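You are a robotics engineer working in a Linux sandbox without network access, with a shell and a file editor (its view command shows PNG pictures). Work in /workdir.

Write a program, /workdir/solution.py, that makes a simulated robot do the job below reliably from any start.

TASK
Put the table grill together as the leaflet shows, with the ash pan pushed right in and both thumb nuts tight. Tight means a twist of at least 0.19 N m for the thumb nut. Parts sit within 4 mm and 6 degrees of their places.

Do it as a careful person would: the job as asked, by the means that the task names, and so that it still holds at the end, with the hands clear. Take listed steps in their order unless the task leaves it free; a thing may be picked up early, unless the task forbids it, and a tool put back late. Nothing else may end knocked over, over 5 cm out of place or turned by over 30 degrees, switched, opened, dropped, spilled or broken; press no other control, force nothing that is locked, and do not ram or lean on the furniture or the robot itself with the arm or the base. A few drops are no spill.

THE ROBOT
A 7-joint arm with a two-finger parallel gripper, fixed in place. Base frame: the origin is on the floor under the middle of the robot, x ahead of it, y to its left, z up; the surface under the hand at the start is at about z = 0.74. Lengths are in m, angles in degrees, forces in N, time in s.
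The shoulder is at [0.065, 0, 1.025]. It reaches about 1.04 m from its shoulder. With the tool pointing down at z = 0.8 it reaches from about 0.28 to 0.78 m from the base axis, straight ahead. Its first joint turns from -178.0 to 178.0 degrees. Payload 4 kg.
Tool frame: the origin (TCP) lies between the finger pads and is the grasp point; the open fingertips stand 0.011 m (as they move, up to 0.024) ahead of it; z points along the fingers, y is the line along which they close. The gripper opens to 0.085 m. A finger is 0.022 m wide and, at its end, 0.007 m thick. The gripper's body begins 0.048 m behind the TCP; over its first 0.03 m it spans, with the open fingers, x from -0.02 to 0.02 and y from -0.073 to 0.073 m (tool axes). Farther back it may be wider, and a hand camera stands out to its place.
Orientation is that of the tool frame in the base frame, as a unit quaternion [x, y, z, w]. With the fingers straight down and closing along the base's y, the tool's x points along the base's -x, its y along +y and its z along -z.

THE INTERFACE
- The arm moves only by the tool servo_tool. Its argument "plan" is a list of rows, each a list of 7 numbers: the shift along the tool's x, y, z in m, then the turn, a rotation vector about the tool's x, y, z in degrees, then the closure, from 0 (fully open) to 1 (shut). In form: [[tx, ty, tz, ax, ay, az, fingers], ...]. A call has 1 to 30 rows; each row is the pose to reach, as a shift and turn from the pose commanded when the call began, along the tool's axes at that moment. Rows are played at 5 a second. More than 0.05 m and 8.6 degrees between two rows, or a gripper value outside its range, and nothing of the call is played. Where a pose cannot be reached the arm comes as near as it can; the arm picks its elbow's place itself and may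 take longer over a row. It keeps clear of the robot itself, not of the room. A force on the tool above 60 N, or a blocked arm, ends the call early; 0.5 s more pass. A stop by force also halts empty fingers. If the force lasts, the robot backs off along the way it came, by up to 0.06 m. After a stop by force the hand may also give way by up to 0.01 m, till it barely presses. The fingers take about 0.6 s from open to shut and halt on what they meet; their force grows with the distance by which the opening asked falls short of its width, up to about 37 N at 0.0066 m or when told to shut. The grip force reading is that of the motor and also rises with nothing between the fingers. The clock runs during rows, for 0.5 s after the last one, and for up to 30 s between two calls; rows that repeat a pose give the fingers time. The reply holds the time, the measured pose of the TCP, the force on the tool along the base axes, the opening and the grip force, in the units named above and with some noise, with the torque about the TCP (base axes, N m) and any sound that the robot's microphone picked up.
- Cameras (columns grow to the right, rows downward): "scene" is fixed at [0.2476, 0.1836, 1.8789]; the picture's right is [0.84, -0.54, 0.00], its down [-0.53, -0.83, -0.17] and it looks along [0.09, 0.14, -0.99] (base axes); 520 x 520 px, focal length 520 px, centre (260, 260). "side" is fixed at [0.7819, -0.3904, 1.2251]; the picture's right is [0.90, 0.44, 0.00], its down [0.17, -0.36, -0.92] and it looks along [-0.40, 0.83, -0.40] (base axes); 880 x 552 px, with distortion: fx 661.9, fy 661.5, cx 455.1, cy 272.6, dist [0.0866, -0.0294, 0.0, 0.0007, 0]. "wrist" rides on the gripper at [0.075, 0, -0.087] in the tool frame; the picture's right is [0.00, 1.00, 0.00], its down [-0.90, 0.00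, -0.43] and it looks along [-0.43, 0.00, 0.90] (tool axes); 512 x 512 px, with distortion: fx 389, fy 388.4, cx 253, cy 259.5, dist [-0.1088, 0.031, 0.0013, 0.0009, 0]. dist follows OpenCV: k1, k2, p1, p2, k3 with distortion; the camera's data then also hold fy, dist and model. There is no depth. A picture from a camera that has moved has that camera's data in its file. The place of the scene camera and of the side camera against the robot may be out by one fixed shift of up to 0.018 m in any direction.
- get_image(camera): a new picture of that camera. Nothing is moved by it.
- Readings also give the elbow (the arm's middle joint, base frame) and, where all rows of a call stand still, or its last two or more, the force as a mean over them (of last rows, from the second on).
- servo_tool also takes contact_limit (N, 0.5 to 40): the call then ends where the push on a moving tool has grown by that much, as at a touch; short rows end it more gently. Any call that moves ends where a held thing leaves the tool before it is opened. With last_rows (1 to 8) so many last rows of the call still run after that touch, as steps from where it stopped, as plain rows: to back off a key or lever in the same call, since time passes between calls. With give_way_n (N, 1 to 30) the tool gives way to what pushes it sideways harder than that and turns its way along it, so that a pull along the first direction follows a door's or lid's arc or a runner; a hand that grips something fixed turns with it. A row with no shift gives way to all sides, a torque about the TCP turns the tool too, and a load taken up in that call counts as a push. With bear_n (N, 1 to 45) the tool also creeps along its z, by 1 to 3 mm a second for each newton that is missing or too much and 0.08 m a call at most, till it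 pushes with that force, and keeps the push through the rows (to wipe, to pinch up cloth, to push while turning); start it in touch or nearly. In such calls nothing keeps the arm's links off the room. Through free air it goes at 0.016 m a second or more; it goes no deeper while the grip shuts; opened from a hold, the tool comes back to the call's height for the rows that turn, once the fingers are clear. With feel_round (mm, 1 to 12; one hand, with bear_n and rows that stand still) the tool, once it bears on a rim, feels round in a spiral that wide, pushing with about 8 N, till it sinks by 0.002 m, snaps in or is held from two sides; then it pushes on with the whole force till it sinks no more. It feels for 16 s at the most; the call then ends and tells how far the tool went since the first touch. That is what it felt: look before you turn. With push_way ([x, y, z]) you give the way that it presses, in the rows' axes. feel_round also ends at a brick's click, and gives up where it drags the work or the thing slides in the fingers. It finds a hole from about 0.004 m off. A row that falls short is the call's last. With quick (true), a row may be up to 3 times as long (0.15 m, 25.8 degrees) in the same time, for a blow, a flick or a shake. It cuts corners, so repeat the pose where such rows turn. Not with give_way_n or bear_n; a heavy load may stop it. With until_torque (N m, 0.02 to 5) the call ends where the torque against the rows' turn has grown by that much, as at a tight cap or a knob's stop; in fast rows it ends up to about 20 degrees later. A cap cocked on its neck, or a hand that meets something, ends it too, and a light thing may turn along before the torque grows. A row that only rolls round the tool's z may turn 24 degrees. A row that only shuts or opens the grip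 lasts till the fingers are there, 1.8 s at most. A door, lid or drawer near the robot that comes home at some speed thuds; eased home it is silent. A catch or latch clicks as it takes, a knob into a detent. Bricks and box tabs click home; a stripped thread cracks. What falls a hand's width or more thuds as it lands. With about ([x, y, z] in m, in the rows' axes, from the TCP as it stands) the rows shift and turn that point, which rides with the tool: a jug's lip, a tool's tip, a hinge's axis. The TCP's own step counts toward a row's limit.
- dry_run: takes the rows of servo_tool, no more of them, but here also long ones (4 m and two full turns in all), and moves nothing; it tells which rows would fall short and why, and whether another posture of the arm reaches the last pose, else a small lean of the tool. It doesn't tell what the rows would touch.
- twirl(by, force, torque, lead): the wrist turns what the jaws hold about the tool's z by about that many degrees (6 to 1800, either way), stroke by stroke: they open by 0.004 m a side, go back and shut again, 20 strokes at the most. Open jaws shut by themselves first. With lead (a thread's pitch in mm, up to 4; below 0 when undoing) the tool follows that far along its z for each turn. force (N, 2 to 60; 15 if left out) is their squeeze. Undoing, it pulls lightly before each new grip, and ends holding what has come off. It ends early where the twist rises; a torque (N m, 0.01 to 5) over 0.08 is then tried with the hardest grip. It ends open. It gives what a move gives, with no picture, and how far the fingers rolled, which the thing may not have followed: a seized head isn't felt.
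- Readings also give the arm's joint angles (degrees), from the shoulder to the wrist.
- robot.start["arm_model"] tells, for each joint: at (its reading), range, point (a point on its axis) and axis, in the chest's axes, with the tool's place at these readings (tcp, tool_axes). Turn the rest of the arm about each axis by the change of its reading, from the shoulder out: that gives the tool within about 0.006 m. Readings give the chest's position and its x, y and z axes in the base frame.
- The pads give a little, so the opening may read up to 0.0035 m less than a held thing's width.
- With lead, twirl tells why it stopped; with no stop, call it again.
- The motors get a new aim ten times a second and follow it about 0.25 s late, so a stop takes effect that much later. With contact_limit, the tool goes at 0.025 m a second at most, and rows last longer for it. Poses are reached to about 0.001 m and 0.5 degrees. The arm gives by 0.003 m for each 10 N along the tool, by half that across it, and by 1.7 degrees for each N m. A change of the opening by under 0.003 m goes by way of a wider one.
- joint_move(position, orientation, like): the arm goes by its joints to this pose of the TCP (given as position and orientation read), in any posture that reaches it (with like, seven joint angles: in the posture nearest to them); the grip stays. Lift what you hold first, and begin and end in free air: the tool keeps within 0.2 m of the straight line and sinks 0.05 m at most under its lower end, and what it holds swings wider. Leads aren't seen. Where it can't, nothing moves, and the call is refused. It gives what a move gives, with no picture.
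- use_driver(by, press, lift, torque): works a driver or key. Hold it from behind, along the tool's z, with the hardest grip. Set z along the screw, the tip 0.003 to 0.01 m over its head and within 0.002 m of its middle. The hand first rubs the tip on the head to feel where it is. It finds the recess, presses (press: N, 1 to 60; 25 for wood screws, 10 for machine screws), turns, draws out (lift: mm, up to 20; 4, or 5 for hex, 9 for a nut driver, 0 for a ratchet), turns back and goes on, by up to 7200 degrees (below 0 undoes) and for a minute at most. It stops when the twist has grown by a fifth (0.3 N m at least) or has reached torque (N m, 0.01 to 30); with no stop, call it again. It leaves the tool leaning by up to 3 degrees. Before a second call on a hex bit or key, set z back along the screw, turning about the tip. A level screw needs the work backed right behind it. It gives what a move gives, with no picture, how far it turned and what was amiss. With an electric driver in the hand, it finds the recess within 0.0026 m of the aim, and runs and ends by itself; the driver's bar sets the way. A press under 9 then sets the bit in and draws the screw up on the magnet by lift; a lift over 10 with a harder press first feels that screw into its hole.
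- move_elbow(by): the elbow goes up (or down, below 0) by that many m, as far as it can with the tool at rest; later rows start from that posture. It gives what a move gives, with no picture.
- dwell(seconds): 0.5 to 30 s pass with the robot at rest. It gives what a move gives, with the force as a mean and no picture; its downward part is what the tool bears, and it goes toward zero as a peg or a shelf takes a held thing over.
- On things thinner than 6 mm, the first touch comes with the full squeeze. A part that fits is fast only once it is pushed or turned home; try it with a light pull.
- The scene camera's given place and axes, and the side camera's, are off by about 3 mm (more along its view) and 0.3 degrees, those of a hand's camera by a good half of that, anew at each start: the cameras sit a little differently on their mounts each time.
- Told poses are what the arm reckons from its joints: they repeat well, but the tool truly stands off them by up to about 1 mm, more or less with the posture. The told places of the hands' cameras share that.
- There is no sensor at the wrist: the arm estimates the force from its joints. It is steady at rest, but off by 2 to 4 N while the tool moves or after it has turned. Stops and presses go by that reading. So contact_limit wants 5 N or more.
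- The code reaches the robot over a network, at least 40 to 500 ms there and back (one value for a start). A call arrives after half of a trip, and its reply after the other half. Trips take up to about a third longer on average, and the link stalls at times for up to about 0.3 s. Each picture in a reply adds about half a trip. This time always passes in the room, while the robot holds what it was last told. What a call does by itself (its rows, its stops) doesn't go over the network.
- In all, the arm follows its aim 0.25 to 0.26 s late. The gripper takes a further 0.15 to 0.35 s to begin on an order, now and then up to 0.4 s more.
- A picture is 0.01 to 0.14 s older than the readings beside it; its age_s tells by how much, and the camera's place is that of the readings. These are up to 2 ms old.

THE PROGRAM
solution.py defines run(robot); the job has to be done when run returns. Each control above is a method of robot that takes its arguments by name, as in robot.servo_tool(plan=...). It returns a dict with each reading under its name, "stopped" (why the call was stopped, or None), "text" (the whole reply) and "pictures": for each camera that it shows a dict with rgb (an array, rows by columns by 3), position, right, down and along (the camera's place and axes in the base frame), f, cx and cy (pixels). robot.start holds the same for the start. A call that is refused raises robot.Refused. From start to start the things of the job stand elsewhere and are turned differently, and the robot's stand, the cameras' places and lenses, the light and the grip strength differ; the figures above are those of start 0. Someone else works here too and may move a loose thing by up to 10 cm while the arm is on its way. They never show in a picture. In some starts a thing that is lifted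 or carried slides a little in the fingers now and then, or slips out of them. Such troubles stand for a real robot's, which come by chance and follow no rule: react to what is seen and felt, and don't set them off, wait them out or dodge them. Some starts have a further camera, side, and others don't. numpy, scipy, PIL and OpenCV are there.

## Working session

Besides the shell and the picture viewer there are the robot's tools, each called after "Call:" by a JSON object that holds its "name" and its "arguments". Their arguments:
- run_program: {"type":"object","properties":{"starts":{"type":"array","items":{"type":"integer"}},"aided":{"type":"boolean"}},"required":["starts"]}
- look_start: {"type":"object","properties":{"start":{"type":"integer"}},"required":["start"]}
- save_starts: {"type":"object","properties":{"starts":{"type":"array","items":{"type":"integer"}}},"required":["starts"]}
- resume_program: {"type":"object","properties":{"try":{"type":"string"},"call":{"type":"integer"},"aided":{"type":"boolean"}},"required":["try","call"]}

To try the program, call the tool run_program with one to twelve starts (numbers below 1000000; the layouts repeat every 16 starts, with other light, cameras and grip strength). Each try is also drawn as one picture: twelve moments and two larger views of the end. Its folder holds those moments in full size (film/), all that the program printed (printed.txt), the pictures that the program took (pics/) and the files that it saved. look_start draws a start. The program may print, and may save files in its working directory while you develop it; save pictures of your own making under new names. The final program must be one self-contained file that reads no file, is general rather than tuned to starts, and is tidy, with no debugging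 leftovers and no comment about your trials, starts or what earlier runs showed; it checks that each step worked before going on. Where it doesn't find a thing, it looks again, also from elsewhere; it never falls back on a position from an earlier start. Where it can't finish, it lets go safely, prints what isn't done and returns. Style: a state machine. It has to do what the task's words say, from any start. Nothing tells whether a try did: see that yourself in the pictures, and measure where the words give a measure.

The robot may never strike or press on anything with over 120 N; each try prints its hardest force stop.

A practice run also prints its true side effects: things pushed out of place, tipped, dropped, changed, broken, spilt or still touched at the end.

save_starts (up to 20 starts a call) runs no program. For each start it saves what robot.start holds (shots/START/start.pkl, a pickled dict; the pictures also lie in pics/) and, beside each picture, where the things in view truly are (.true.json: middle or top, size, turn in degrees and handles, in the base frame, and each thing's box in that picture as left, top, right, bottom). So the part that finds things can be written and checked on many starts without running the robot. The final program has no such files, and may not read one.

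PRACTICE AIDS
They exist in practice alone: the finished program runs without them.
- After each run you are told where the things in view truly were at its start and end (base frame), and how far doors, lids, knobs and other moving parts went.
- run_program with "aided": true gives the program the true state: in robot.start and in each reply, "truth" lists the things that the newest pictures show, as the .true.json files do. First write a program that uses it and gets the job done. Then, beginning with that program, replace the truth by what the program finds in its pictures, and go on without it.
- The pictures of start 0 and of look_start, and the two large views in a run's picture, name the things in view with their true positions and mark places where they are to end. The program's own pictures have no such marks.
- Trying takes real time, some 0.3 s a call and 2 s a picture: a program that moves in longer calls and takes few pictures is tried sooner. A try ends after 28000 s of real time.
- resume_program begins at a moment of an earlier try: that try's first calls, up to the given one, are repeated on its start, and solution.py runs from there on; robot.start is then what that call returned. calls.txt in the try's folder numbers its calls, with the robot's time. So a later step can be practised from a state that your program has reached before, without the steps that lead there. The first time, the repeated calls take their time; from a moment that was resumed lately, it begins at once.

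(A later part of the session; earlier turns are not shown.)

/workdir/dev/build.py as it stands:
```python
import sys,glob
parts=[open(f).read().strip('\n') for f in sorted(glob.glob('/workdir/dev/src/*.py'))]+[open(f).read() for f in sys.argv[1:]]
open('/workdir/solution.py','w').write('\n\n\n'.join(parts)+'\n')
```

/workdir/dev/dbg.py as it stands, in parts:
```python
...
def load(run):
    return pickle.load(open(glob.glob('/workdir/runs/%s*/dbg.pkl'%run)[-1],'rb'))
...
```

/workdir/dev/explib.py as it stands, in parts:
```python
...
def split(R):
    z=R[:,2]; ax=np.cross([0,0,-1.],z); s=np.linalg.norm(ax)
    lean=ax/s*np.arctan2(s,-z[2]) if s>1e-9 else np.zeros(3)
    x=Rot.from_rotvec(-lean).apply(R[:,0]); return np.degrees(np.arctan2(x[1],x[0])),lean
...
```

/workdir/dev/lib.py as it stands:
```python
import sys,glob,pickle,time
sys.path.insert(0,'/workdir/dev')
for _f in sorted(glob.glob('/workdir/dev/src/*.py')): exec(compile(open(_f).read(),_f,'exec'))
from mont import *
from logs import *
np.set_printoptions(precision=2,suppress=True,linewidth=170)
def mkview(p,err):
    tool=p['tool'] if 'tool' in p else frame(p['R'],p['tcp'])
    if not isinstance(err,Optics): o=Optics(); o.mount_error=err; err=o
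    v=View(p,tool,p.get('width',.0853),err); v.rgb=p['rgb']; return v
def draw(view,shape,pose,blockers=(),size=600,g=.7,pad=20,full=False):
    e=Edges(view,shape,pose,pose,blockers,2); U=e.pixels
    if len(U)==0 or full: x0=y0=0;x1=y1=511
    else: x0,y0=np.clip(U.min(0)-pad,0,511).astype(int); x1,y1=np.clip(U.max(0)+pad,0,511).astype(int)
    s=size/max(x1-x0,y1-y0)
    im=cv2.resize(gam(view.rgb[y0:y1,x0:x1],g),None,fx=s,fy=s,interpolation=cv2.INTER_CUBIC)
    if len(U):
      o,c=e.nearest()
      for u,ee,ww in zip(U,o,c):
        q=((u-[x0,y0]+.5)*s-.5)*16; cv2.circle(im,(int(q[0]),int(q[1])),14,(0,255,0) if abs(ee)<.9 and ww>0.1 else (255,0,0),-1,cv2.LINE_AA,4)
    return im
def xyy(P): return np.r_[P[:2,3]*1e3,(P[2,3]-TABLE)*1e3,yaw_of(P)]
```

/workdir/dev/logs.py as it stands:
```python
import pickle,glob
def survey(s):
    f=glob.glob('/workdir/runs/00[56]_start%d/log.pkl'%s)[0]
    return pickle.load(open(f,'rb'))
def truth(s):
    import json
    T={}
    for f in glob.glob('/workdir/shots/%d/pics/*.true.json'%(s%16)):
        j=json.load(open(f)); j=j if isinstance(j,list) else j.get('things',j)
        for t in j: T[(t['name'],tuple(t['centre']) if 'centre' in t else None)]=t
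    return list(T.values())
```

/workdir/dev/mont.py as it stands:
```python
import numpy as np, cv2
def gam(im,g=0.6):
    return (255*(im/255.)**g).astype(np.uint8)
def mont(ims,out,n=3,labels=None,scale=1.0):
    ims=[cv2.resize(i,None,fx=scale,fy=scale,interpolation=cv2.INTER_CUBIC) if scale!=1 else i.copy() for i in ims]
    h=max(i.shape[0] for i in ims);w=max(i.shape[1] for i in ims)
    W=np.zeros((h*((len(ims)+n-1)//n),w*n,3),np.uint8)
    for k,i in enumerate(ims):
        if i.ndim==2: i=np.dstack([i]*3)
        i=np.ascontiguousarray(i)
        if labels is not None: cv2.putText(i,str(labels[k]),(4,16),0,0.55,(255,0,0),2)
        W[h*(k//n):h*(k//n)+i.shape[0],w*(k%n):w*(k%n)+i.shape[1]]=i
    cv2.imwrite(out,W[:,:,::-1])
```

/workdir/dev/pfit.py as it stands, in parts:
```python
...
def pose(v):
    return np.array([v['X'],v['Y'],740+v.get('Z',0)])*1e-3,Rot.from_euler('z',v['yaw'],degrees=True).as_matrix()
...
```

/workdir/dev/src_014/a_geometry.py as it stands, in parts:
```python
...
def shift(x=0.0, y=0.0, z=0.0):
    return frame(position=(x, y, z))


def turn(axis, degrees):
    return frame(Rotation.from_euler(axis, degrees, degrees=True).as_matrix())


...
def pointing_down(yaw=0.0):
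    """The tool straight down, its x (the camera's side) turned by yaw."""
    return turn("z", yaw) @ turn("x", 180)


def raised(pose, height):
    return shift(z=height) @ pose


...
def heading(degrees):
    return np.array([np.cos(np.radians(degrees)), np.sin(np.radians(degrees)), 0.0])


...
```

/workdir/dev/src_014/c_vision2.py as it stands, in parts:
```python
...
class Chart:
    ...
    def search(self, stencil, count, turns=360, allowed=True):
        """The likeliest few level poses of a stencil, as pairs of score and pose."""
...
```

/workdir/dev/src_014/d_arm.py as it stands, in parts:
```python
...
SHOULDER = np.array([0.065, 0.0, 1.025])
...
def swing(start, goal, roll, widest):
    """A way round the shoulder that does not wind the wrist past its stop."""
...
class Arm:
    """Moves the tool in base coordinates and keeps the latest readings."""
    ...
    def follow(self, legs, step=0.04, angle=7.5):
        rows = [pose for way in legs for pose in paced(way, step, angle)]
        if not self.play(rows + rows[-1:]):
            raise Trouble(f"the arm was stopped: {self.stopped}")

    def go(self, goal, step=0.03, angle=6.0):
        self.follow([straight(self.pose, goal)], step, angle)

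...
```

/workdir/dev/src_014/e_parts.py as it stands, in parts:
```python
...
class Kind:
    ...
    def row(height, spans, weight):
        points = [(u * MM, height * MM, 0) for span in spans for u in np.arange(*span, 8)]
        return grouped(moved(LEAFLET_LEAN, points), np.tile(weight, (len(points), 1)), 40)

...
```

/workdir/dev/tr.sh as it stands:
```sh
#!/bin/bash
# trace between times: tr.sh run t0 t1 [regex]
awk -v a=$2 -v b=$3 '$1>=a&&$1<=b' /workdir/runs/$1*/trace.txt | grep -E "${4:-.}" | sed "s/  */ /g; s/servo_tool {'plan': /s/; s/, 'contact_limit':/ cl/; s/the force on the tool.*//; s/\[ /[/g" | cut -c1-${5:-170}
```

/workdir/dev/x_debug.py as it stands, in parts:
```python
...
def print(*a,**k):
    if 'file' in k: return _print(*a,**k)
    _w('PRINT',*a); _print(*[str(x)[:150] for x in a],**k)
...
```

```bash
cd /workdir/dev; head -12 /workdir/runs/014_start55/trace.txt | cut -c1-260; python3 - <<'EOF'
import glob,pickle,numpy as np
for f in sorted(glob.glob('/workdir/shots/*/start.pkl'),key=lambda f:int(f.split('/')[-2])):
    s=pickle.load(open(f,'rb')); print(f.split('/')[-2],np.round(s['position'],3),np.round(s['orientation'],2),np.round(s['joint angles']).astype(int),np.round(s['chest position'],3))
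EOF
```

```text
   0.0 STATE survey  place None grip 
   2.0   #1 servo_tool {'plan': 14} p [ 106.4  360.2 1130.9] F [-2.   2.8  0. ] T-0.07 w85.2 g0 q [-15  83  90  96] | stopped in row 3: the arm was blocked (arm near the robot's  stops so far: 1
   2.0 PRINT survey: the arm was stopped: stopped in row 3: the arm was blocked (arm near the robot's body); the commanded pose is now the measured one
   2.0 STATE recover  place None grip 
   2.0 STATE survey  place None grip 
   3.3   #2 servo_tool {'plan': 13} p [ 106.4  360.  1139.4] F [-0.2  1.7  0. ] T0.01 w85.2 g0 q [-15  82  91  96] | stopped in row 3: the arm was blocked (arm near the robot's  stops so far: 2
   3.3 PRINT survey: the arm was stopped: stopped in row 3: the arm was blocked (arm near the robot's body); the commanded pose is now the measured one
   3.3 STATE recover  place None grip 
   3.3 STATE survey  place None grip 
   4.4   #3 servo_tool {'plan': 12} p [ 106.4  359.9 1139.3] F [-2.   1.7 -1.5] T0.07 w85.2 g0 q [-15  82  91  96] | stopped in row 2: the arm was blocked (arm near the robot's  stops so far: 3
   4.4 PRINT survey: the arm was stopped: stopped in row 2: the arm was blocked (arm near the robot's body); the commanded pose is now the measured one
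   4.4 STATE recover  place None grip 
0 [0.081 0.452 1.034] [0. 1. 0. 0.] [86 21 -2 83  1 76 92] [-0.    -0.     1.025]
1 [0.159 0.341 1.108] [ 0.  1.  0. -0.] [ 73   6   0  89   0  85 106] [-0.    -0.     1.025]
2 [0.383 0.255 1.12 ] [-0.  1.  0.  0.] [ 30  14 -10  77   2  89 140] [ 0.    -0.     1.025]
3 [0.279 0.365 1.087] [ 0.  1.  0. -0.] [ 58  16  -1  80   0  84 121] [ 0.    -0.     1.025]
4 [ 0.491 -0.004  1.034] [0. 1. 0. 0.] [-45  49 -94  86  49  96 135] [-0.     0.     1.025]
5 [0.479 0.178 1.022] [0. 1. 0. 0.] [ -4  27 -42  84  18  77 141] [0.    0.    1.025]
6 [ 0.446 -0.113  1.07 ] [-0.  1.  0.  0.] [  -1   13   20   88   -4   80 -159] [-0.     0.     1.025]
7 [0.212 0.408 1.103] [0. 1. 0. 0.] [ 67  17  -3  76   1  87 110] [ 0.    -0.     1.025]
8 [0.061 0.456 1.035] [-0.  1.  0.  0.] [88 21 -2 83  1 76 90] [ 0.    -0.     1.025]
9 [ 0.502 -0.017  1.066] [0. 1. 0. 0.] [131 -45  86  82  46  98 141] [0.    0.    1.025]
10 [0.269 0.263 1.12 ] [-0.  1.  0.  0.] [ 51   3   0  90   0  87 129] [-0.     0.     1.025]
11 [0.131 0.353 1.085] [0. 1. 0. 0.] [ 78   7   0  92   0  81 102] [0.    0.    1.025]
12 [ 0.446 -0.111  1.111] [0. 1. 0. 0.] [  -2   12   18   82   -4   87 -160] [0.    0.    1.025]
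13 [0.276 0.256 1.129] [0. 1. 0. 0.] [ 49   3  -1  88   0  89 130] [-0.     0.     1.025]
14 [0.003 0.377 1.123] [0. 1. 0. 0.] [98  9 -1 82  0 88 81] [-0.    -0.     1.025]
15 [0.046 0.374 1.069] [-0.  1.  0.  0.] [92  9  0 92  0 79 88] [0.    0.    1.025]
```

```bash
cd /workdir/dev; ls /workdir/runs/014_start55/film /workdir/runs/014_start55/pics; cat /workdir/runs/014_start55/calls.txt | head -3; ./tr.sh 014_start59 1320 1340 . 220; grep -l "near the robot" /workdir/runs/*/trace.txt; sed -n 12,30p /workdir/runs/014_start55/trace.txt | grep '#' | cut -c1-130
```

```text
/workdir/runs/014_start55/film:
00_0s.png
01_0s.png
02_6s.png
03_6s.png
04_6s.png
05_6s.png
06_11s.png
07_11s.png
08_11s.png
09_11s.png
10_11s.png
11_11s.png

/workdir/runs/014_start55/pics:
000_scene.json
000_scene.png
000_side.json
000_side.png
000_wrist.json
000_wrist.png
1 2.0 s servo_tool
2 3.3 s servo_tool
3 4.4 s servo_tool
1323.3 #552 s5} p [-56.4 400.9 1199.5] F [-2.7 1.6 -5.5] T0.23 w85.3 g0 q [-49 59 106 77] | 
1323.3 STATE seek_box place None grip (0, 3)
1325.2 #553 s4} p [-56.7 401.1 1229.6] F [-3.8 1.2 -6.1] T0.11 w85.3 g0 q [-59 51 114 74] | 
1326.0 #554 move_elbow {'by': 0.2} p [-56.6 401.1 1229.6] F [-3.6 1.4 -5.4] T0.09 w85.3 g0 q [-59 51 114 74] | out of reach, approached as far as the arm can: row 1
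1329.5 #555 s21} p [269.8 439.8 1228.5] F [-1.1 0.2 -1.1] T0.00 w85.3 g0 q [-4 32 118 65] | out of reach, approached as far as the arm can: row 11 (row 11: joint 6 at its end (1 is at the shoulder); short by 0.028 m and 
1329.5 view 174 
1329.5 match 231 box v [174] q0.67 n814 merit 1.05 d [1.42 1.92 -0. 0. 0. 1.01] at [380.4 381.59 740. -95.48]
1329.5 STATE choose place None grip (0, 3)
1329.5 STATE take_stock place None grip (0, 3)
1333.5 #557 s19} p [-45.8 511.9 1228.9] F [-3.3 0.5 -7.6] T0.31 w85.3 g0 q [-12 26 116 81] | stopped in row 11: the arm was blocked (arm near the robot's out of reach, approached as far as the arm can: row 11 (row 11: th
1333.5 PRINT take_stock: the arm was stopped: stopped in row 11: the arm was blocked (arm near the robot's body); the commanded pose is now the measured one
1333.5 STATE give_up place None grip (0, 3)
1333.5 PRINT Not done: wind shield, cooking grid
1334.9 #558 s1} p [-43.8 511.3 1229.2] F [-3.2 0.8 -6.7] T0.27 w33.2 g0 q [-12 26 116 82] | stops so far: 1
1335.8 #559 s7} p [-41.4 501. 1240.1] F [-4.5 0.9 -4.9] T0.19 w33.2 g0 q [-12 26 118 82] | out of reach, approached as far as the arm can: row 2 (row 2: the arm would meet the robot's body; short by 0.008 m and 0.0 degre
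1335.8 END real 1880 cpu 153 err [0.34 1.49 -6.25 -0.04 0.13 0.02]
/workdir/runs/014_start55/trace.txt
/workdir/runs/014_start59/trace.txt
   5.5   #4 servo_tool {'plan': 12} p [ 106.4  359.8 1140.2] F [-2.5  2.7 -1. ] T0.03 w85.2 g0 q [-15  82  91  96] | stopped in ro
   6.6   #5 servo_tool {'plan': 12} p [ 106.4  359.9 1140.5] F [-0.9 -0.5  0.6] T-0.17 w85.2 g0 q [-15  82  91  96] | stopped in r
   7.7   #6 servo_tool {'plan': 12} p [ 106.4  359.9 1141.2] F [0.4 0.2 0.2] T-0.12 w85.2 g0 q [-15  82  92  96] | stopped in row 
   8.8   #7 servo_tool {'plan': 12} p [ 106.4  359.9 1141.2] F [-0.5 -0.4 -0.5] T-0.13 w85.2 g0 q [-16  82  92  95] | stopped in r
   9.9   #8 servo_tool {'plan': 1} p [ 106.4  359.8 1141.4] F [-0.8  0.3  0.2] T-0.14 w85.2 g0 q [-16  82  92  95] |  stops so far
```

View /workdir/runs/014_start55/film.png

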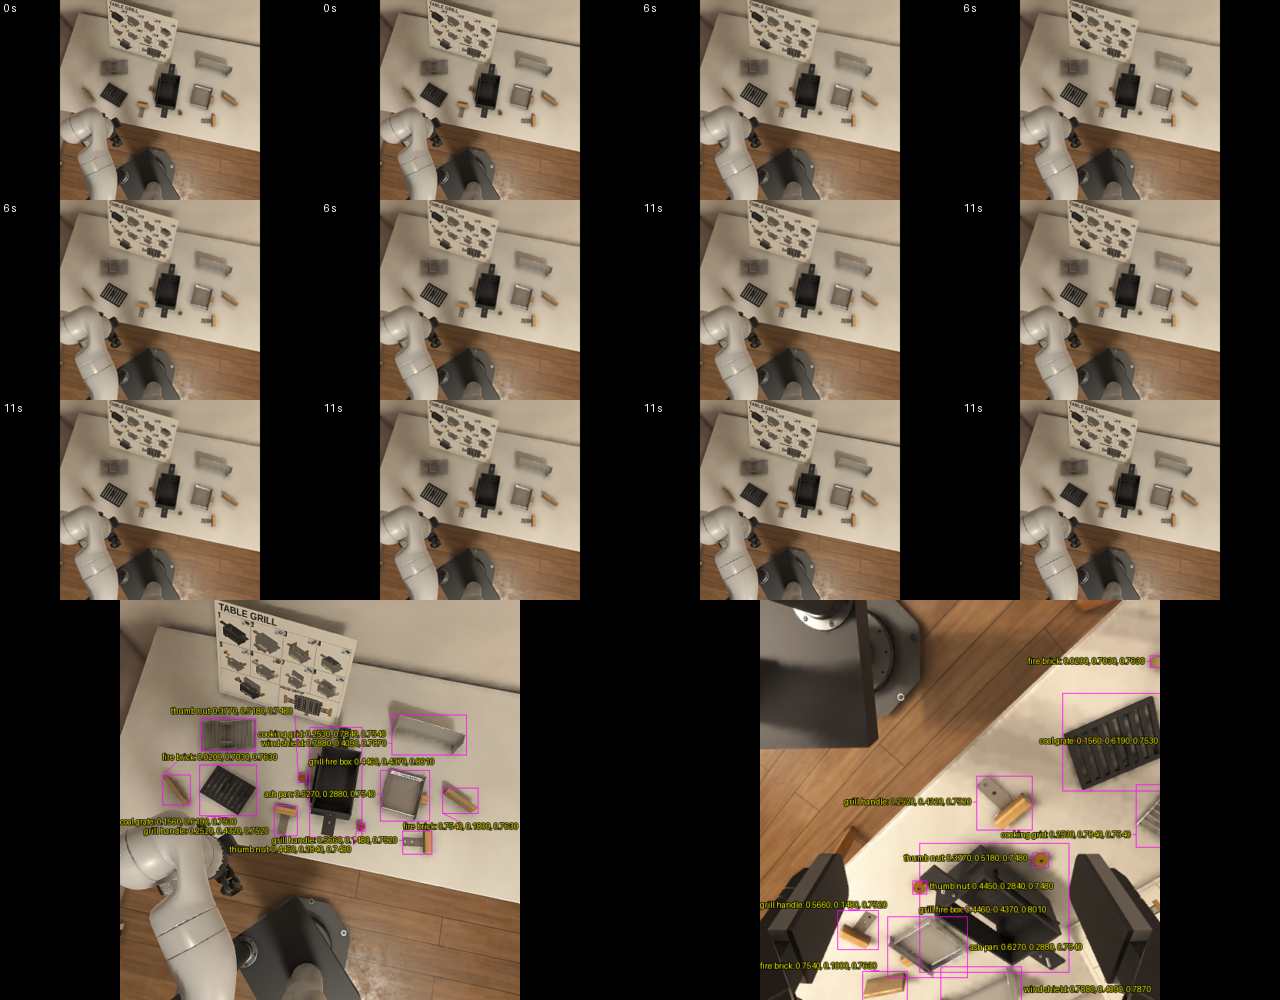

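Call:
{"name": "save_starts", "arguments": {"starts": [55,71,87,103]}}

```text
shots/55: start.pkl, pics/000_scene.true.json, pics/000_wrist.true.json, pics/000_side.true.json
shots/71: start.pkl, pics/000_scene.true.json, pics/000_wrist.true.json, pics/000_side.true.json
shots/87: start.pkl, pics/000_scene.true.json, pics/000_wrist.true.json, pics/000_side.true.json
shots/103: start.pkl, pics/000_scene.true.json, pics/000_wrist.true.json, pics/000_side.true.json
```

```bash
cd /workdir/dev; python3 - <<'EOF'
import glob,pickle,numpy as np
for n in (0,7,55,71,87,103):
    s=pickle.load(open('/workdir/shots/%d/start.pkl'%n,'rb')); print(n,np.round(s['position'],3),np.round(s['joint angles']).astype(int),np.round(s['elbow'],3),{k:np.round(v['position'],2).tolist() for k,v in s['pictures'].items()})
print(s.keys()); print(s['arm_model']); print(s['text'])
EOF
python3 - <<'EOF'
import cv2,numpy as np
ims=[cv2.imread('/workdir/shots/%d/pics/000_%s.png'%(n,c)) for n,c in ((55,'scene'),(55,'wrist'),(55,'side'),(71,'scene'))]
ims=[cv2.resize(i,(int(i.shape[1]*480/i.shape[0]),480)) for i in ims]
r1=np.hstack([ims[0],ims[1],ims[3]]); r2=np.zeros_like(r1); r2[:,:ims[2].shape[1]]=ims[2]
cv2.imwrite('/tmp/m0.png',np.vstack([r1,r2]))
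EOF
```

```text
0 [0.081 0.452 1.034] [86 21 -2 83  1 76 92] [0.076 0.147 1.419] {'scene': [0.25, 0.18, 1.88], 'wrist': [0.01, 0.45, 1.12], 'side': [0.78, -0.39, 1.23]}
7 [0.212 0.408 1.103] [ 67  17  -3  76   1  87 110] [0.112 0.11  1.428] {'scene': [0.46, 0.37, 1.9], 'wrist': [0.14, 0.41, 1.19], 'side': [0.49, -0.51, 1.13]}
55 [0.106 0.361 1.111] [82  7  0 87  0 86 98] [0.072 0.049 1.443] {'scene': [0.25, 0.24, 1.88], 'wrist': [0.03, 0.36, 1.2], 'side': [-0.55, 0.56, 1.19]}
71 [0.345 0.287 1.089] [ 45  13   0  84   0  83 135] [0.129 0.062 1.435] {'scene': [-0.11, 0.43, 2.16], 'wrist': [0.27, 0.29, 1.18], 'side': [-0.56, 0.5, 1.18]}
87 [0.238 0.393 1.037] [ 66  18   1  87   0  76 115] [0.117 0.115 1.426] {'scene': [-0.15, 0.44, 2.15], 'wrist': [0.16, 0.39, 1.12], 'side': [0.73, -0.45, 1.12]}
103 [0.091 0.365 1.106] [83  7 -2 88  0 85 95] [0.071 0.053 1.442] {'scene': [0.24, 0.25, 1.88], 'wrist': [0.02, 0.36, 1.19], 'side': [0.41, -0.49, 1.24]}
dict_keys(['stopped', 'text', 'time_s', 'position', 'orientation', 'wrist_force', 'wrist_torque', 'width', 'gripper_force', 'joint angles', 'elbow', 'chest position', 'chest axes', 'pictures', 'arm_model'])
{'at': [83.42, 7.34, -1.82, 87.59, 0.23, 85.07, 94.77], 'range': [[-175.0, 175.0], [-126.0, 126.0], [-175.0, 175.0], [2.0, 145.0], [-175.0, 175.0], [-117.0, 117.0], [-175.0, 175.0]], 'point': [[0.06, 0.0, -0.1284], [0.0653, -0.0006, 0.0], [0.0748, 0.0253, 0.2087], [0.0715, 0.0526, 0.4173], [0.0823, 0.26, 0.3995], [0.0909, 0.3652, 0.3904], [0.0907, 0.3652, 0.2229]], 'axis': [[0.0, 0.0, 1.0], [-0.9934, 0.1146, 0.0], [-0.0146, -0.1269, -0.9918], [-0.9965, 0.0832, 0.0041], [-0.0826, -0.9929, 0.0858], [-0.9966, 0.0829, 0.0], [0.0, -0.0001, 1.0]], 'slides': [False, False, False, False, False, False, False], 'tcp': [0.0907, 0.3653, 0.0809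], 'tool_axes': [[-1.0, -0.0003, 0.0], [-0.0003, 1.0, 0.0001], [0.0, 0.0001, -1.0]]}
time_s: 0.0
position: [0.0906, 0.3653, 1.1056]
orientation: [0.0, 1.0, 0.0, 0.0]
wrist_force: [0.0, 0.0, 0.0]
wrist_torque: [0.0, 0.0, 0.0]
width: 0.0851
gripper_force: 0.0
joint angles: [83.4, 7.3, -1.8, 87.6, 0.2, 85.1, 94.8]
elbow: [0.0709, 0.0529, 1.442]
chest position: [0.0001, 0.0, 1.0247]
chest axes: [[1.0, 0.0004, 0.0], [-0.0004, 1.0, 0.0], [0.0, 0.0, 1.0]]
```

View /tmp/m0.png

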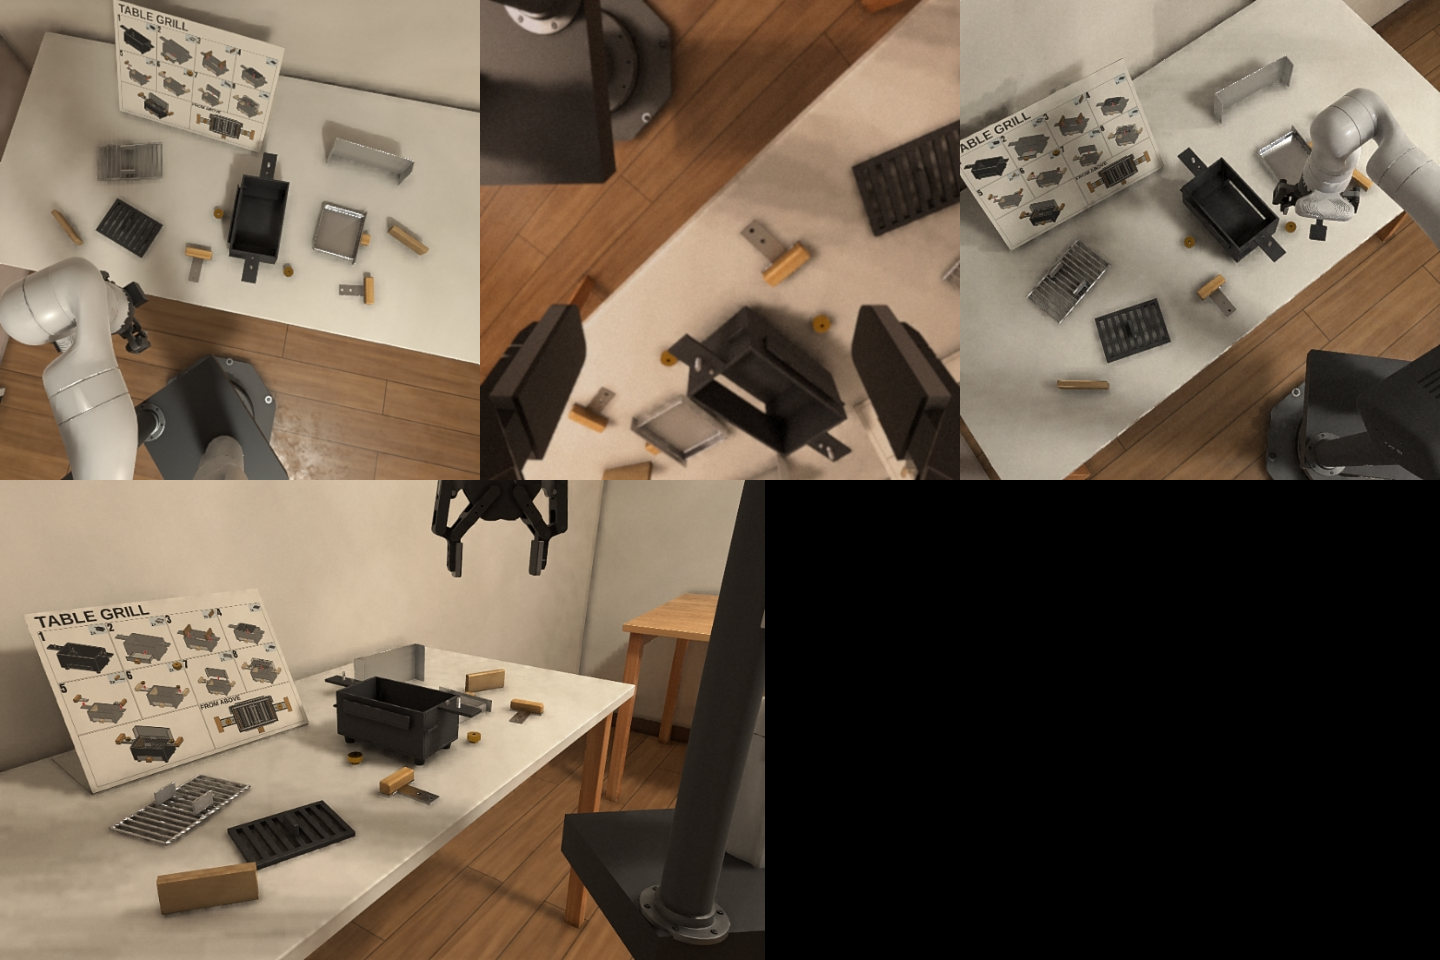

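```bash
cd /workdir/dev; cat > x_exp.py <<'EOF'
np.set_printoptions(precision=2,suppress=True,linewidth=200)
def run(robot):
    arm=Arm(robot)
    def dry(poses):
        r=robot.dry_run(plan=[arm.row(p) for p in poses]); return r['text']
    def T(b,r,z,lean=0,roll=90): return shift(*(SHOULDER+r*heading(b))[:2],z)@turn('z',b)@turn('y',-lean)@pointing_down(roll)
    print(dry([raised(arm.pose,0.04)])[:400])
    arm.go(T(83,0.45,1.05))
    print(arm.swivel,arm.pose[:3,3])
    for b in (30,50,70,85,100,115,130):
        out=''
        for r in (0.3,0.36,0.42,0.5):
            way=swing(arm.pose,T(b,r,0.95),arm.roll,1)[::4]+[T(b,r,z) for z in np.arange(0.98,1.3,0.02)]
            t=dry(way); L=[l for l in t.split('\n') if 'row' in l]
            import re
            m=[re.search(r"row (\d+): ([^;]*)",l) for l in L]; m=[x for x in m if x]
            out+=' | r%.2f '%r+(('%.2f %s'%(way[int(m[0].group(1))-1][2,3],m[0].group(2)[-14:])) if m else 'ok')
        print(b,out)
    print(t[:500])
    for b,r,z,lean in ((110,0.45,1.0,0),):
        arm.follow([swing(arm.pose,T(b,r,z,-50,0),arm.roll,1)]); 
EOF
python3 build.py x_exp.py; python3 - <<'EOF'
import cv2,numpy as np,pickle,glob
ims=[]
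for n in (71,87,1,3):
    ims.append(cv2.imread('/workdir/shots/%d/pics/000_scene.png'%n)); s=pickle.load(open('/workdir/shots/%d/start.pkl'%n,'rb'))['pictures']['scene']; print(n,{k:np.round(s[k],2).tolist() for k in ('position','right','down','along','f')})
cv2.imwrite('/tmp/m0.png',np.hstack(ims[:3]))
EOF
```

```text
71 {'position': [-0.11, 0.43, 2.16], 'right': [0.12, -0.99, 0.0], 'down': [-0.93, -0.12, -0.35], 'along': [0.34, 0.04, -0.94], 'f': 689.2}
87 {'position': [-0.15, 0.44, 2.15], 'right': [-0.03, -1.0, 0.0], 'down': [-0.93, 0.02, -0.36], 'along': [0.36, -0.01, -0.93], 'f': 592.5}
1 {'position': [0.43, 0.01, 1.86], 'right': [1.0, -0.07, 0.0], 'down': [-0.07, -0.93, -0.36], 'along': [0.03, 0.36, -0.93], 'f': 483.2}
3 {'position': [0.2, 0.08, 1.88], 'right': [0.94, -0.35, 0.0], 'down': [-0.32, -0.87, -0.36], 'along': [0.12, 0.34, -0.93], 'f': 462.7}
```

Call:
{"name": "run_program", "arguments": {"starts": [55], "aided": true}}

```text
start 55: the program ran to its end; ended at 16 s after 31 calls; force stops 0; side effects: none; picture: runs/016_start55/film.png
truly, at the start (base frame, m): grill fire box middle [0.446, 0.437, 0.801], turned 47.0 degrees; ash pan middle [0.627, 0.288, 0.754], turned 40.0 degrees; coal grate middle [0.156, 0.619, 0.753], turned -64.0 degrees; cooking grid middle [0.253, 0.784, 0.754], turned -30.0 degrees; wind shield middle [0.788, 0.409, 0.787], turned -51.0 degrees; fire brick middle [0.02, 0.703, 0.763], turned -174.0 degrees; grill handle middle [0.252, 0.432, 0.752], turned 46.0 degrees; fire brick middle [0.754, 0.18, 0.763], turned -160.0 degrees; grill handle middle [0.566, 0.148, 0.752], turned -36.0 degrees; thumb nut middle [0.377, 0.518, 0.748], turned -112.0 degrees; thumb nut middle [0.445, 0.284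, 0.748], turned -81.0 degrees
truly, at the end (base frame, m): grill fire box middle [0.446, 0.437, 0.801], turned 47.0 degrees; ash pan middle [0.627, 0.288, 0.754], turned 40.0 degrees; coal grate middle [0.156, 0.619, 0.753], turned -64.0 degrees; cooking grid middle [0.253, 0.784, 0.754], turned -30.0 degrees; wind shield middle [0.788, 0.409, 0.787], turned -51.0 degrees; fire brick middle [0.02, 0.703, 0.763], turned -174.0 degrees; grill handle middle [0.252, 0.432, 0.752], turned 46.0 degrees; fire brick middle [0.754, 0.18, 0.763], turned -160.0 degrees; grill handle middle [0.566, 0.148, 0.752], turned -36.0 degrees; thumb nut middle [0.377, 0.518, 0.748], turned -112.0 degrees; thumb nut middle [0.445, 0.284, 0.748], turned -81.0 degrees
every row is in reach
-0.3 [0.12 0.45 1.05]
30  | r0.30 1.30  the shoulder) | r0.36 1.28  the shoulder) | r0.42 1.28  the shoulder) | r0.50 1.24  the shoulder)
50  | r0.30 1.30  the shoulder) | r0.36 1.28  the shoulder) | r0.42 1.28  the shoulder) | r0.50 1.24  the shoulder)
70  | r0.30 1.30  the shoulder) | r0.36 1.28  the shoulder) | r0.42 1.28  the shoulder) | r0.50 1.24  the shoulder)
85  | r0.30 1.28 e robot's body | r0.36 1.28 e robot's body | r0.42 1.28  the shoulder) | r0.50 1.24  the shoulder)
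100  | r0.30 1.18 e robot's body | r0.36 1.26 e robot's body | r0.42 1.26 e robot's body | r0.50 1.24  the shoulder)
115  | r0.30 1.14 e robot's body | r0.36 1.22 e robot's body | r0.42 1.24 e robot's body | r0.50 1.22  the shoulder)
130  | r0.30 0.95 e robot's body | r0.36 1.18 e robot's body | r0.42 1.20 e robot's body | r0.50 1.20 e robot's body
would fall short: row 19, 20, 21, 22, 23, 24 (row 19: the arm would meet the robot's body; short by 0.01 m and 0.0 degrees; no clear posture reaches the last pose from here; it does with the tool turned by [3.0, 30.0, 0.0] degrees about the base axes)
```

View /tmp/m0.png

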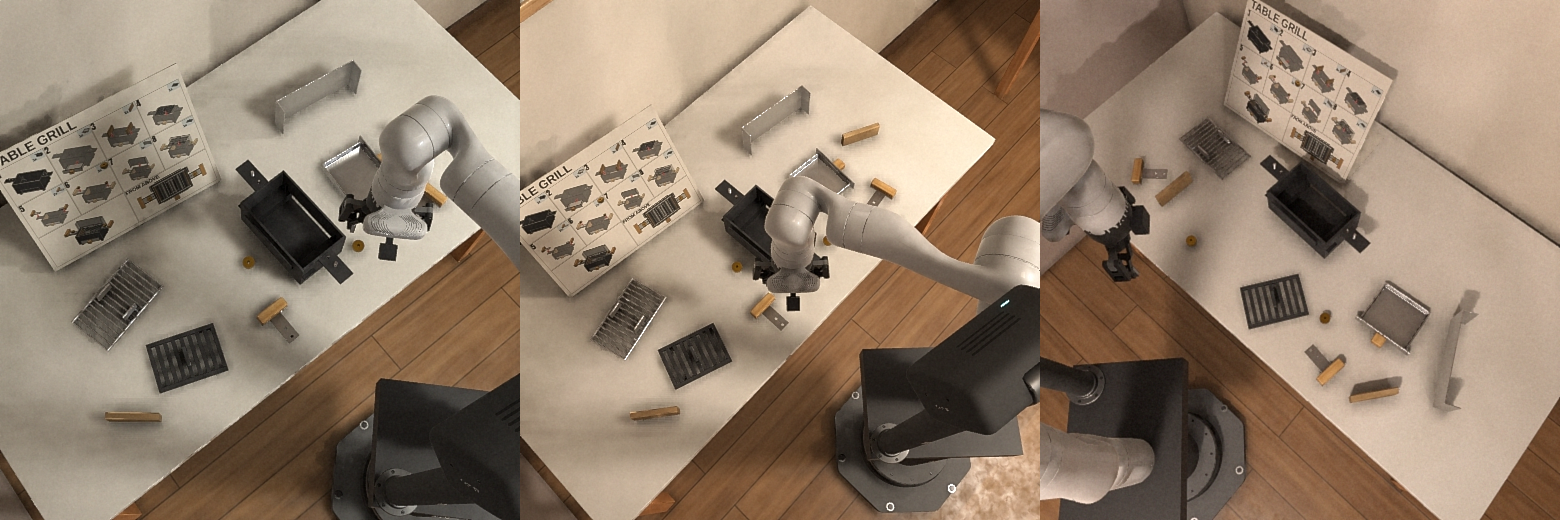

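```bash
cd /workdir/dev; cat dbg.py | head -40; ./tr.sh 014_start57 913 940 "match|view|STATE" 200; echo; ./tr.sh 014_start62 545 576 . 190
```

```text
from lib import *
SH={'box':FIRE_BOX,'pan':PAN,'brick':BRICK,'grate':GRATE,'handle':HANDLE,'nut':NUT,'shield':SHIELD,'grid':GRID}
def load(run):
    return pickle.load(open(glob.glob('/workdir/runs/%s*/dbg.pkl'%run)[-1],'rb'))
def view(D,i,err=None):
    p=dict(D['views'][i]); p['rgb']=cv2.imdecode(p['png'],1); return mkview(p,p['err'].copy() if err is None else err)
def show(D,k,full=True,size=620,pose=None):
    m=D['matches'][k]; v=view(D,m['views'][0],m['err'])
    return draw(v,SH[m['shape']],m['pose'] if pose is None else pose,[(SH[a],b) for a,b in m['blockers']],size=size,full=full)
if __name__=='__main__':
    ims=[];lab=[]
    for a in sys.argv[1:]:
        if '_' in a: D=load(a); continue
        lab.append(a)
        ims.append(cv2.resize(gam(view(D,int(a[1:])).rgb,.7),(620,620),interpolation=cv2.INTER_CUBIC) if a[0]=='v' else show(D,int(a[1:]),False) if a[0]=='z' else show(D,int(a)))
    mont(ims,'/tmp/m0.png',3 if len(ims)!=4 else 2,labels=lab,scale=1 if len(ims)<7 else .8)
 913.7 STATE inspect thumb nut place 1 grip (0, 26)
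 915.1 view 58 TRUE thumb nut [0.362, 0.439, 0.857] -148.0 0 [0.849, 0.865] mine [361.9 439. 857.2]
 915.1 match 162 box v [58] q0.75 n369 d [0.19 -0.08 0. -0. -0. 0. ] at [485.57 392.29 740. -20.64]
 915.1 match 163 nut v [58] q0.82 n103 d [0.44 0.28 0.56 0.22 0.18 -0.03] at [361.55 438.98 849.56 129.33]
 915.1 match 164 nut v [58] q0.38 n103 d [0.31 0.24 0.05 0.34 0.17 -0. ] at [361.66 438.91 859.05 129.36]
 915.1 match 165 nut v [58] q0.67 n102 d [-0.57 0.05 0.35 0.76 -0.73 0.06] at [362.2 438.55 851.7 129.41]
 915.1 match 166 nut v [58] q0.64 n104 d [2.26 0.24 -1.17 0.54 1.58 -0.02] at [360.44 440.38 850.5 129.34]
 915.1 match 167 nut v [58] q0.64 n103 d [0.66 -1.9 -0.76 1.68 0.24 0.04] at [363.02 440.47 850.85 129.36]
 915.1 match 168 nut v [58] q0.58 n105 d [0.91 1.72 -0.75 -2.12 0.22 -0.02] at [360.21 438.49 850.82 129.37]
 915.1 STATE choose thumb nut place 1 grip (0, 26)
 915.1 STATE plan_step thumb nut place 1 grip (0, 26)
 915.1 STATE fetch wind shield place 0 grip (0, 26)
 920.9 view 59 TRUE wind shield [0.727, 0.247, 0.787] -45.0 0 [0.74, 0.835] mine [727.1 246.5 787.5]
 920.9 match 169 shield v [59] q0.30 n337 merit 0.51 d [3.98 -1.45 -0. -0. -0. 2.45] at [761.48 258.42 740. 135.38]
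 920.9 STATE seek wind shield place 0 grip (0, 3)
 928.0 view 60 TRUE wind shield [0.727, 0.247, 0.787] -45.0 0 [0.74, 0.835] mine [727.1 246.5 787.5]
 928.0 match 170 shield v [60] q0.27 n260 merit 0.47 d [0.29 0.68 0. 0. 0. 2.03] at [750.43 270.28 740. 134.95]
 928.0 match 171 shield v [60] q0.21 n204 merit 0.40 d [1.94 2.55 0. -0. 0. -1.45] at [734.29 334.99 740. -45.76]
 934.4 view 61 TRUE wind shield [0.727, 0.247, 0.787] -45.0 0 [0.74, 0.835] mine [727.1 246.5 787.5]
 934.4 match 172 shield v [60, 61] q0.34 n605 merit 0.53 d [-0.07 -0.27 0. -0. -0. -1.04] at [754.89 218.38 740. -45.35]
 938.9 view 62 TRUE wind shield [0.727, 0.247, 0.787] -45.0 0 [0.74, 0.835] mine [727.1 246.5 787.5]
 938.9 match 173 shield v [62, 60, 61] q0.35 n910 merit 0.54 d [3.76 1.96 -0. 0. -0. 1.99] at [751.13 267.94 740. 134.92]
 938.9 match 174 shield v [62, 61, 60] q0.09 n860 merit 0.24 d [7.28 5.83 0. -0. 0. -5.31] at [760.41 317.61 740. -49.62]
 938.9 STATE choose place 0 grip (0, 3)
 938.9 STATE take_stock place 0 grip (0, 3)

 545.7 #191 s1} p [369.1 187.5 771.1] F [-2.6 -0.6 -2.9] T0.10 w26.5 g35 q [-12 122 24 26] | 
 547.5 #192 s6} p [369.5 188. 808. ] F [1.5 1. -2. ] T-0.11 w26.5 g36 q [-16 120 31 28] | 
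 547.5 view 45 TRUE thumb nut [0.37, 0.189, 0.785] 109.0 0 [0.777, 0.793] mine [369.4 188. 785. ]
 547.5 match 155 nut v [45] q0.71 n95 d [-0.03 0.3 -0.12 -0.02 -0.17 -0. ] at [369.69 187.86 777.09 74.73]
 547.5 match 156 nut v [45] q0.84 n95 d [0.63 0.34 -1.31 -0.07 -1.41 -0. ] at [369.83 188.17 778.29 74.73]
 547.5 STATE line_up thumb nut place 1 grip (0, 26)
 551.2 #194 s14} p [275.3 244. 907. ] F [-0.6 1.3 0.7] T0.00 w26.5 g36 q [-33 120 46 50] | 
 551.2 view 46 TRUE thumb nut [0.275, 0.246, 0.884] 143.0 2 [0.876, 0.893] mine [275.3 245.1 885.3]
 551.2 match 157 nut v [46] q0.73 n95 d [-0.06 -0.17 0.14 -0.01 0.07 -0. ] at [275.11 244.98 877.16 108.97]
 551.2 match 158 nut v [46] q0.74 n97 d [-0.55 -0.17 0.99 -0. 0.59 -0.01] at [275.23 244.66 876.31 108.98]
 551.2 match 159 box v [46] q0.66 n262 d [0.86 -0.18 0.01 -0. -0. 0.15] at [362.54 346.36 740.01 49.24]
 552.5 #196 s2} p [276.4 246.3 907.8] F [-3.3 -0.3 -0.9] T-0.03 w26.5 g35 q [-33 119 47 49] | 
 552.5 STATE start_nut thumb nut place 1 grip (0, 26)
 553.5 #197 s15 cl 5.0} p [276.4 246.5 907.2] F [0.5 0.3 -0.6] T-0.02 w26.5 g36 q [-33 119 47 49] | stopped in row 2: 
 553.5 STATE back_out thumb nut place 1 grip (0, 26)
 554.3 #198 s1 cl 20.0} p [276.4 246.5 907.1] F [0.6 -0.1 -1. ] T0.01 w26.5 g36 q [-33 119 47 49] | 
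 554.3 STATE line_up thumb nut place 1 grip (0, 26)
 554.3 view 47 TRUE thumb nut [0.276, 0.248, 0.884] 144.0 1 [0.876, 0.892] mine [276.5 246.8 884.4]
 554.3 match 160 nut v [47] q0.74 n104 d [-0.12 -0.21 0.02 -0. 0.04 0. ] at [276.4 246.67 876.38 109.39]
 554.3 match 161 nut v [47] q0.74 n104 d [-0.32 -0.2 0.28 0. 0.03 -0. ] at [276.47 246.49 876.12 109.39]
 554.3 match 162 box v [47] q0.65 n263 d [-0.14 0.2 0.22 -0. -0. 0.09] at [362.3 346.38 740.22 49.33]
 555.6 #200 s2} p [276.5 246.2 908.6] F [2.2 -0.9 -0.4] T0.03 w26.5 g36 q [-33 119 48 48] | 
 556.6 #201 s2} p [276.4 246.1 908.2] F [2. -0.4 0.9] T0.04 w26.5 g36 q [-33 119 47 50] | 
 557.6 #202 s2} p [276.2 245.9 907.9] F [2.6 0.5 -0.2] T0.03 w26.5 g36 q [-33 119 47 49] | 
 557.6 STATE start_nut thumb nut place 1 grip (0, 26)
 560.3 #203 s14 cl 5.0} p [276.1 245.8 891.9] F [-0.6 -3.5 -1.2] T-0.14 w26.5 g36 q [-32 121 44 47] | stopped in row 11: 
 560.3 STATE back_out thumb nut place 1 grip (0, 26)
 561.7 #204 s4 cl 20.0} p [276.5 246.6 908.6] F [-0.1 4.3 0.3] T-0.04 w26.5 g36 q [-33 119 48 49] | 
 561.7 STATE line_up thumb nut place 1 grip (0, 26)
 561.7 view 48 TRUE thumb nut [0.276, 0.248, 0.886] 144.0 1 [0.877, 0.894] mine [276.3 246.4 885.7]
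 561.7 match 163 nut v [48] q0.78 n104 d [0.15 0.09 0.03 -0. -0.03 -0. ] at [276.24 246.55 877.59 109.31]
 561.7 match 164 nut v [48] q0.76 n104 d [0.27 0.08 -0.15 -0.01 -0.07 -0.01] at [276.2 246.66 877.77 109.31]
 561.7 match 165 box v [48] q0.64 n265 d [0.09 0.06 0.18 0. -0. 0.04] at [362.31 346.49 740.18 49.38]
 563.1 #206 s2} p [276.4 247.8 908.2] F [-1.1 2.7 0.1] T-0.07 w26.5 g36 q [-33 119 47 49] | 
 564.1 #207 s2} p [277.2 246.6 908.1] F [0.1 2.5 -1.4] T0.08 w26.5 g36 q [-33 119 47 49] | 
 564.1 STATE start_nut thumb nut place 1 grip (0, 26)
 566.6 #208 s14 cl 5.0} p [276.9 246.4 892.9] F [-1.9 0.7 3.1] T0.18 w26.5 g36 q [-32 121 44 47] | stopped in row 10: 
 566.6 STATE back_out thumb nut place 1 grip (0, 26)
 567.9 #209 s4 cl 20.0} p [277.7 247. 908. ] F [1.7 -0.3 -2.5] T-0.13 w26.5 g36 q [-33 119 47 50] | 
 567.9 STATE line_up thumb nut place 1 grip (0, 26)
 567.9 view 49 TRUE thumb nut [0.277, 0.249, 0.885] 144.0 1 [0.877, 0.893] mine [277.6 247.2 885. ]
 567.9 match 166 nut v [49] q0.76 n104 d [0.1 -0.11 0.02 0. -0.03 -0. ] at [277.44 247.29 876.98 109.65]
 567.9 match 167 nut v [49] q0.76 n104 d [0.17 -0.11 -0.07 -0. -0.09 -0. ] at [277.42 247.34 877.07 109.65]
 567.9 match 168 box v [49] q0.66 n266 d [-0.16 0.19 0.22 0. -0. 0.01] at [362.06 346.49 740.22 49.39]
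 569.3 #211 s2} p [275.3 245.6 908.7] F [4.1 -0.8 -0.5] T-0.11 w26.5 g36 q [-33 119 47 49] | 
 570.3 #212 s2} p [276.4 245.5 908.5] F [-0.6 0.1 0.1] T-0.10 w26.5 g36 q [-33 119 47 49] | 
 571.2 #213 s2} p [274.9 244.7 908. ] F [0.3 0.9 -1.7] T-0.04 w26.5 g36 q [-33 120 47 49] | 
 571.2 STATE start_nut thumb nut place 1 grip (0, 26)
 574.4 #214 s14 cl 5.0} p [276. 245.6 885.9] F [1.4 -2.1 0.5] T0.01 w26.5 g36 q [-32 121 43 47] | stopped in row 13: 
 574.4 STATE tighten thumb nut place 1 grip (0, 26)
```

```bash
cd /workdir/dev; ./tr.sh 014_start59 945 978 "match|view|STATE|left" 170;  ./tr.sh 014_start61 258 286 "match|view|STATE|left" 170
```

```text
 949.3 view 61 TRUE wind shield [0.758, 0.437, 0.82] -41.0 22 [0.768, 0.871] mine [757. 438.2 820.4]
 949.3 match 193 shield v [61] q0.80 n53 d [-0. 0.22 0.03 0.01 -0.03 0. ] at [768.4 451.74 776.24 -40.48]
 949.3 match 194 shield v [61] q0.78 n54 d [-0.03 0.21 0.79 0.01 -0.69 0. ] at [767.99 452.63 775.23 -40.24]
 949.3 STATE set_aside wind shield place None grip (0, 3)
 956.5 #300 s13} p [652.5 242.8 862.3] F [0. -1.4 -0.3] T-0.17 w0.0 g32 q [13 55 72 -36] | stopped in row 13: the held thing left the tool; the command 
 956.5 PRINT set_aside: the arm was stopped: stopped in row 13: the held thing left the tool; the commanded pose is now the measured one
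 956.5 STATE recover wind shield place None grip (0, 3)
 959.2 STATE seek wind shield place None grip (0, 3)
 965.8 view 62 TRUE wind shield [0.746, 0.356, 0.758] -27.0 90 [0.74, 0.775] mine [675.2 217.3 787.5]
 965.8 match 195 shield v [62] q0.26 n262 merit 0.47 d [6.99 1.27 -0. -0. 0. -2.37] at [692.34 335.11 740. 152.71]
 965.8 match 196 shield v [62] q0.15 n279 merit 0.32 d [-0.37 0. -0. 0. -0. 0.26] at [694.89 297.49 740. -27.43]
 971.7 view 63 TRUE wind shield [0.746, 0.356, 0.758] -27.0 90 [0.74, 0.775] mine [675.2 217.3 787.5]
 971.7 match 197 shield v [63, 62] q0.12 n594 merit 0.25 d [0.35 -0.36 0. 0. 0. -2.37] at [687.05 337.8 740. 152.71]
 971.7 match 198 shield v [62, 63] q0.10 n588 merit 0.22 d [-1.8 -0.13 -0. 0. -0. 0.34] at [701.57 294.04 740. -27.36]
 976.5 view 64 TRUE wind shield [0.746, 0.356, 0.758] -27.0 90 [0.74, 0.775] mine [675.2 217.3 787.5]
 976.5 match 199 shield v [64, 62, 63] q0.16 n820 merit 0.31 d [-4.85 -1.46 -0. 0. 0. -2.47] at [720.23 320.59 740. 152.6 ]
 976.5 match 200 shield v [64, 62, 63] q0.08 n813 merit 0.22 d [-3.33 1.53 -0. -0. -0. 0.24] at [704.98 292.22 740. -27.45]
 976.5 STATE choose place None grip (0, 3)
 976.5 STATE take_stock place None grip (0, 3)
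 262.0 view 26 TRUE fire brick [-0.095, 0.643, 0.8] 40.0 1 [0.777, 0.823] mine [-93.5 642.2 799.9]
 262.0 match 83 brick v [26] q0.61 n135 d [0.11 0.45 0.06 0.11 0.11 0.09] at [-93.33 642.48 776.85 40.22]
 262.0 match 84 brick v [26] q0.60 n135 d [-0.46 0.44 0.55 0.49 0.01 0.1 ] at [-93.13 641.8 776.37 40.2 ]
 262.0 match 85 brick v [26] q0.57 n135 d [0.09 0.99 0.05 0.09 0.12 0.07] at [-93.35 642.43 776.87 40.23]
 262.0 match 86 brick v [26] q0.61 n135 d [0.13 -0.1 0.08 0.08 0.09 0.07] at [-93.28 642.52 776.84 40.23]
 262.0 STATE line_up fire brick place 1 grip (0, 14)
 265.0 #115 s26} p [-81.8 642.8 943.1] F [1.1 0. -1.3] T-0.15 w0.0 g21 q [-2 37 88 26] | stopped in row 9: the held thing left the tool; the commande 
 265.0 PRINT line_up: the arm was stopped: stopped in row 9: the held thing left the tool; the commanded pose is now the measured one
 265.0 STATE recover fire brick place 1 grip (0, 14)
 268.1 STATE seek fire brick place 1 grip (0, 14)
 272.9 view 27 TRUE fire brick [-0.108, 0.63, 0.747] 138.0 90 [0.74, 0.754] mine [-81.4 643.2 763. ]
 272.9 match 87 brick v [27] q0.44 n162 merit 0.67 d [-3.42 -3.1 0. 0. -0. 2.27] at [-122.32 614.68 740. 38.27]
 272.9 match 88 brick v [27] q0.33 n162 merit 0.65 d [-0.41 -2.42 -0. 0. -0. 2.33] at [-100.28 637. 740. 38.33]
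 278.9 view 28 TRUE fire brick [-0.108, 0.63, 0.747] 138.0 90 [0.74, 0.754] mine [-81.4 643.2 763. ]
 278.9 match 89 brick v [27, 28] q0.29 n322 merit 0.51 d [-1.08 0.08 -0. 0. -0. -6.46] at [-98.19 634.49 740. 38.54]
 278.9 match 90 brick v [28, 27] q0.31 n322 merit 0.51 d [-4.54 1.23 0. -0. 0. -0.54] at [-85.67 641.28 740. 38.55]
 284.1 view 29 TRUE fire brick [-0.108, 0.63, 0.747] 138.0 90 [0.74, 0.754] mine [-81.4 643.2 763. ]
 284.1 match 91 brick v [29, 27, 28] q0.26 n501 merit 0.49 d [4.86 -1.82 -0. -0. 0. 2.37] at [-88.37 644.58 740. 38.37]
 284.1 match 92 brick v [29, 27, 28] q0.26 n496 merit 0.48 d [-10.43 -3.19 0. -0. -0. 1.02] at [-119.94 618.49 740. 37.02]
 284.1 STATE choose place 1 grip (0, 14)
 284.1 STATE take_stock place 1 grip (0, 14)
```

```bash
cd /workdir/dev; cat lib.py; python3 dbg.py 014_start59 v62 v64 014_start61 v27 014_start57 v59
```

```text
import sys,glob,pickle,time
sys.path.insert(0,'/workdir/dev')
for _f in sorted(glob.glob('/workdir/dev/src/*.py')): exec(compile(open(_f).read(),_f,'exec'))
from mont import *
from logs import *
np.set_printoptions(precision=2,suppress=True,linewidth=170)
def mkview(p,err):
    tool=p['tool'] if 'tool' in p else frame(p['R'],p['tcp'])
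    if not isinstance(err,Optics): o=Optics(); o.mount_error=err; err=o
    v=View(p,tool,p.get('width',.0853),err); v.rgb=p['rgb']; return v
def draw(view,shape,pose,blockers=(),size=600,g=.7,pad=20,full=False):
    e=Edges(view,shape,pose,pose,blockers,2); U=e.pixels
    if len(U)==0 or full: x0=y0=0;x1=y1=511
    else: x0,y0=np.clip(U.min(0)-pad,0,511).astype(int); x1,y1=np.clip(U.max(0)+pad,0,511).astype(int)
    s=size/max(x1-x0,y1-y0)
    im=cv2.resize(gam(view.rgb[y0:y1,x0:x1],g),None,fx=s,fy=s,interpolation=cv2.INTER_CUBIC)
    if len(U):
      o,c=e.nearest()
      for u,ee,ww in zip(U,o,c):
        q=((u-[x0,y0]+.5)*s-.5)*16; cv2.circle(im,(int(q[0]),int(q[1])),14,(0,255,0) if abs(ee)<.9 and ww>0.1 else (255,0,0),-1,cv2.LINE_AA,4)
    return im
def xyy(P): return np.r_[P[:2,3]*1e3,(P[2,3]-TABLE)*1e3,yaw_of(P)]
```

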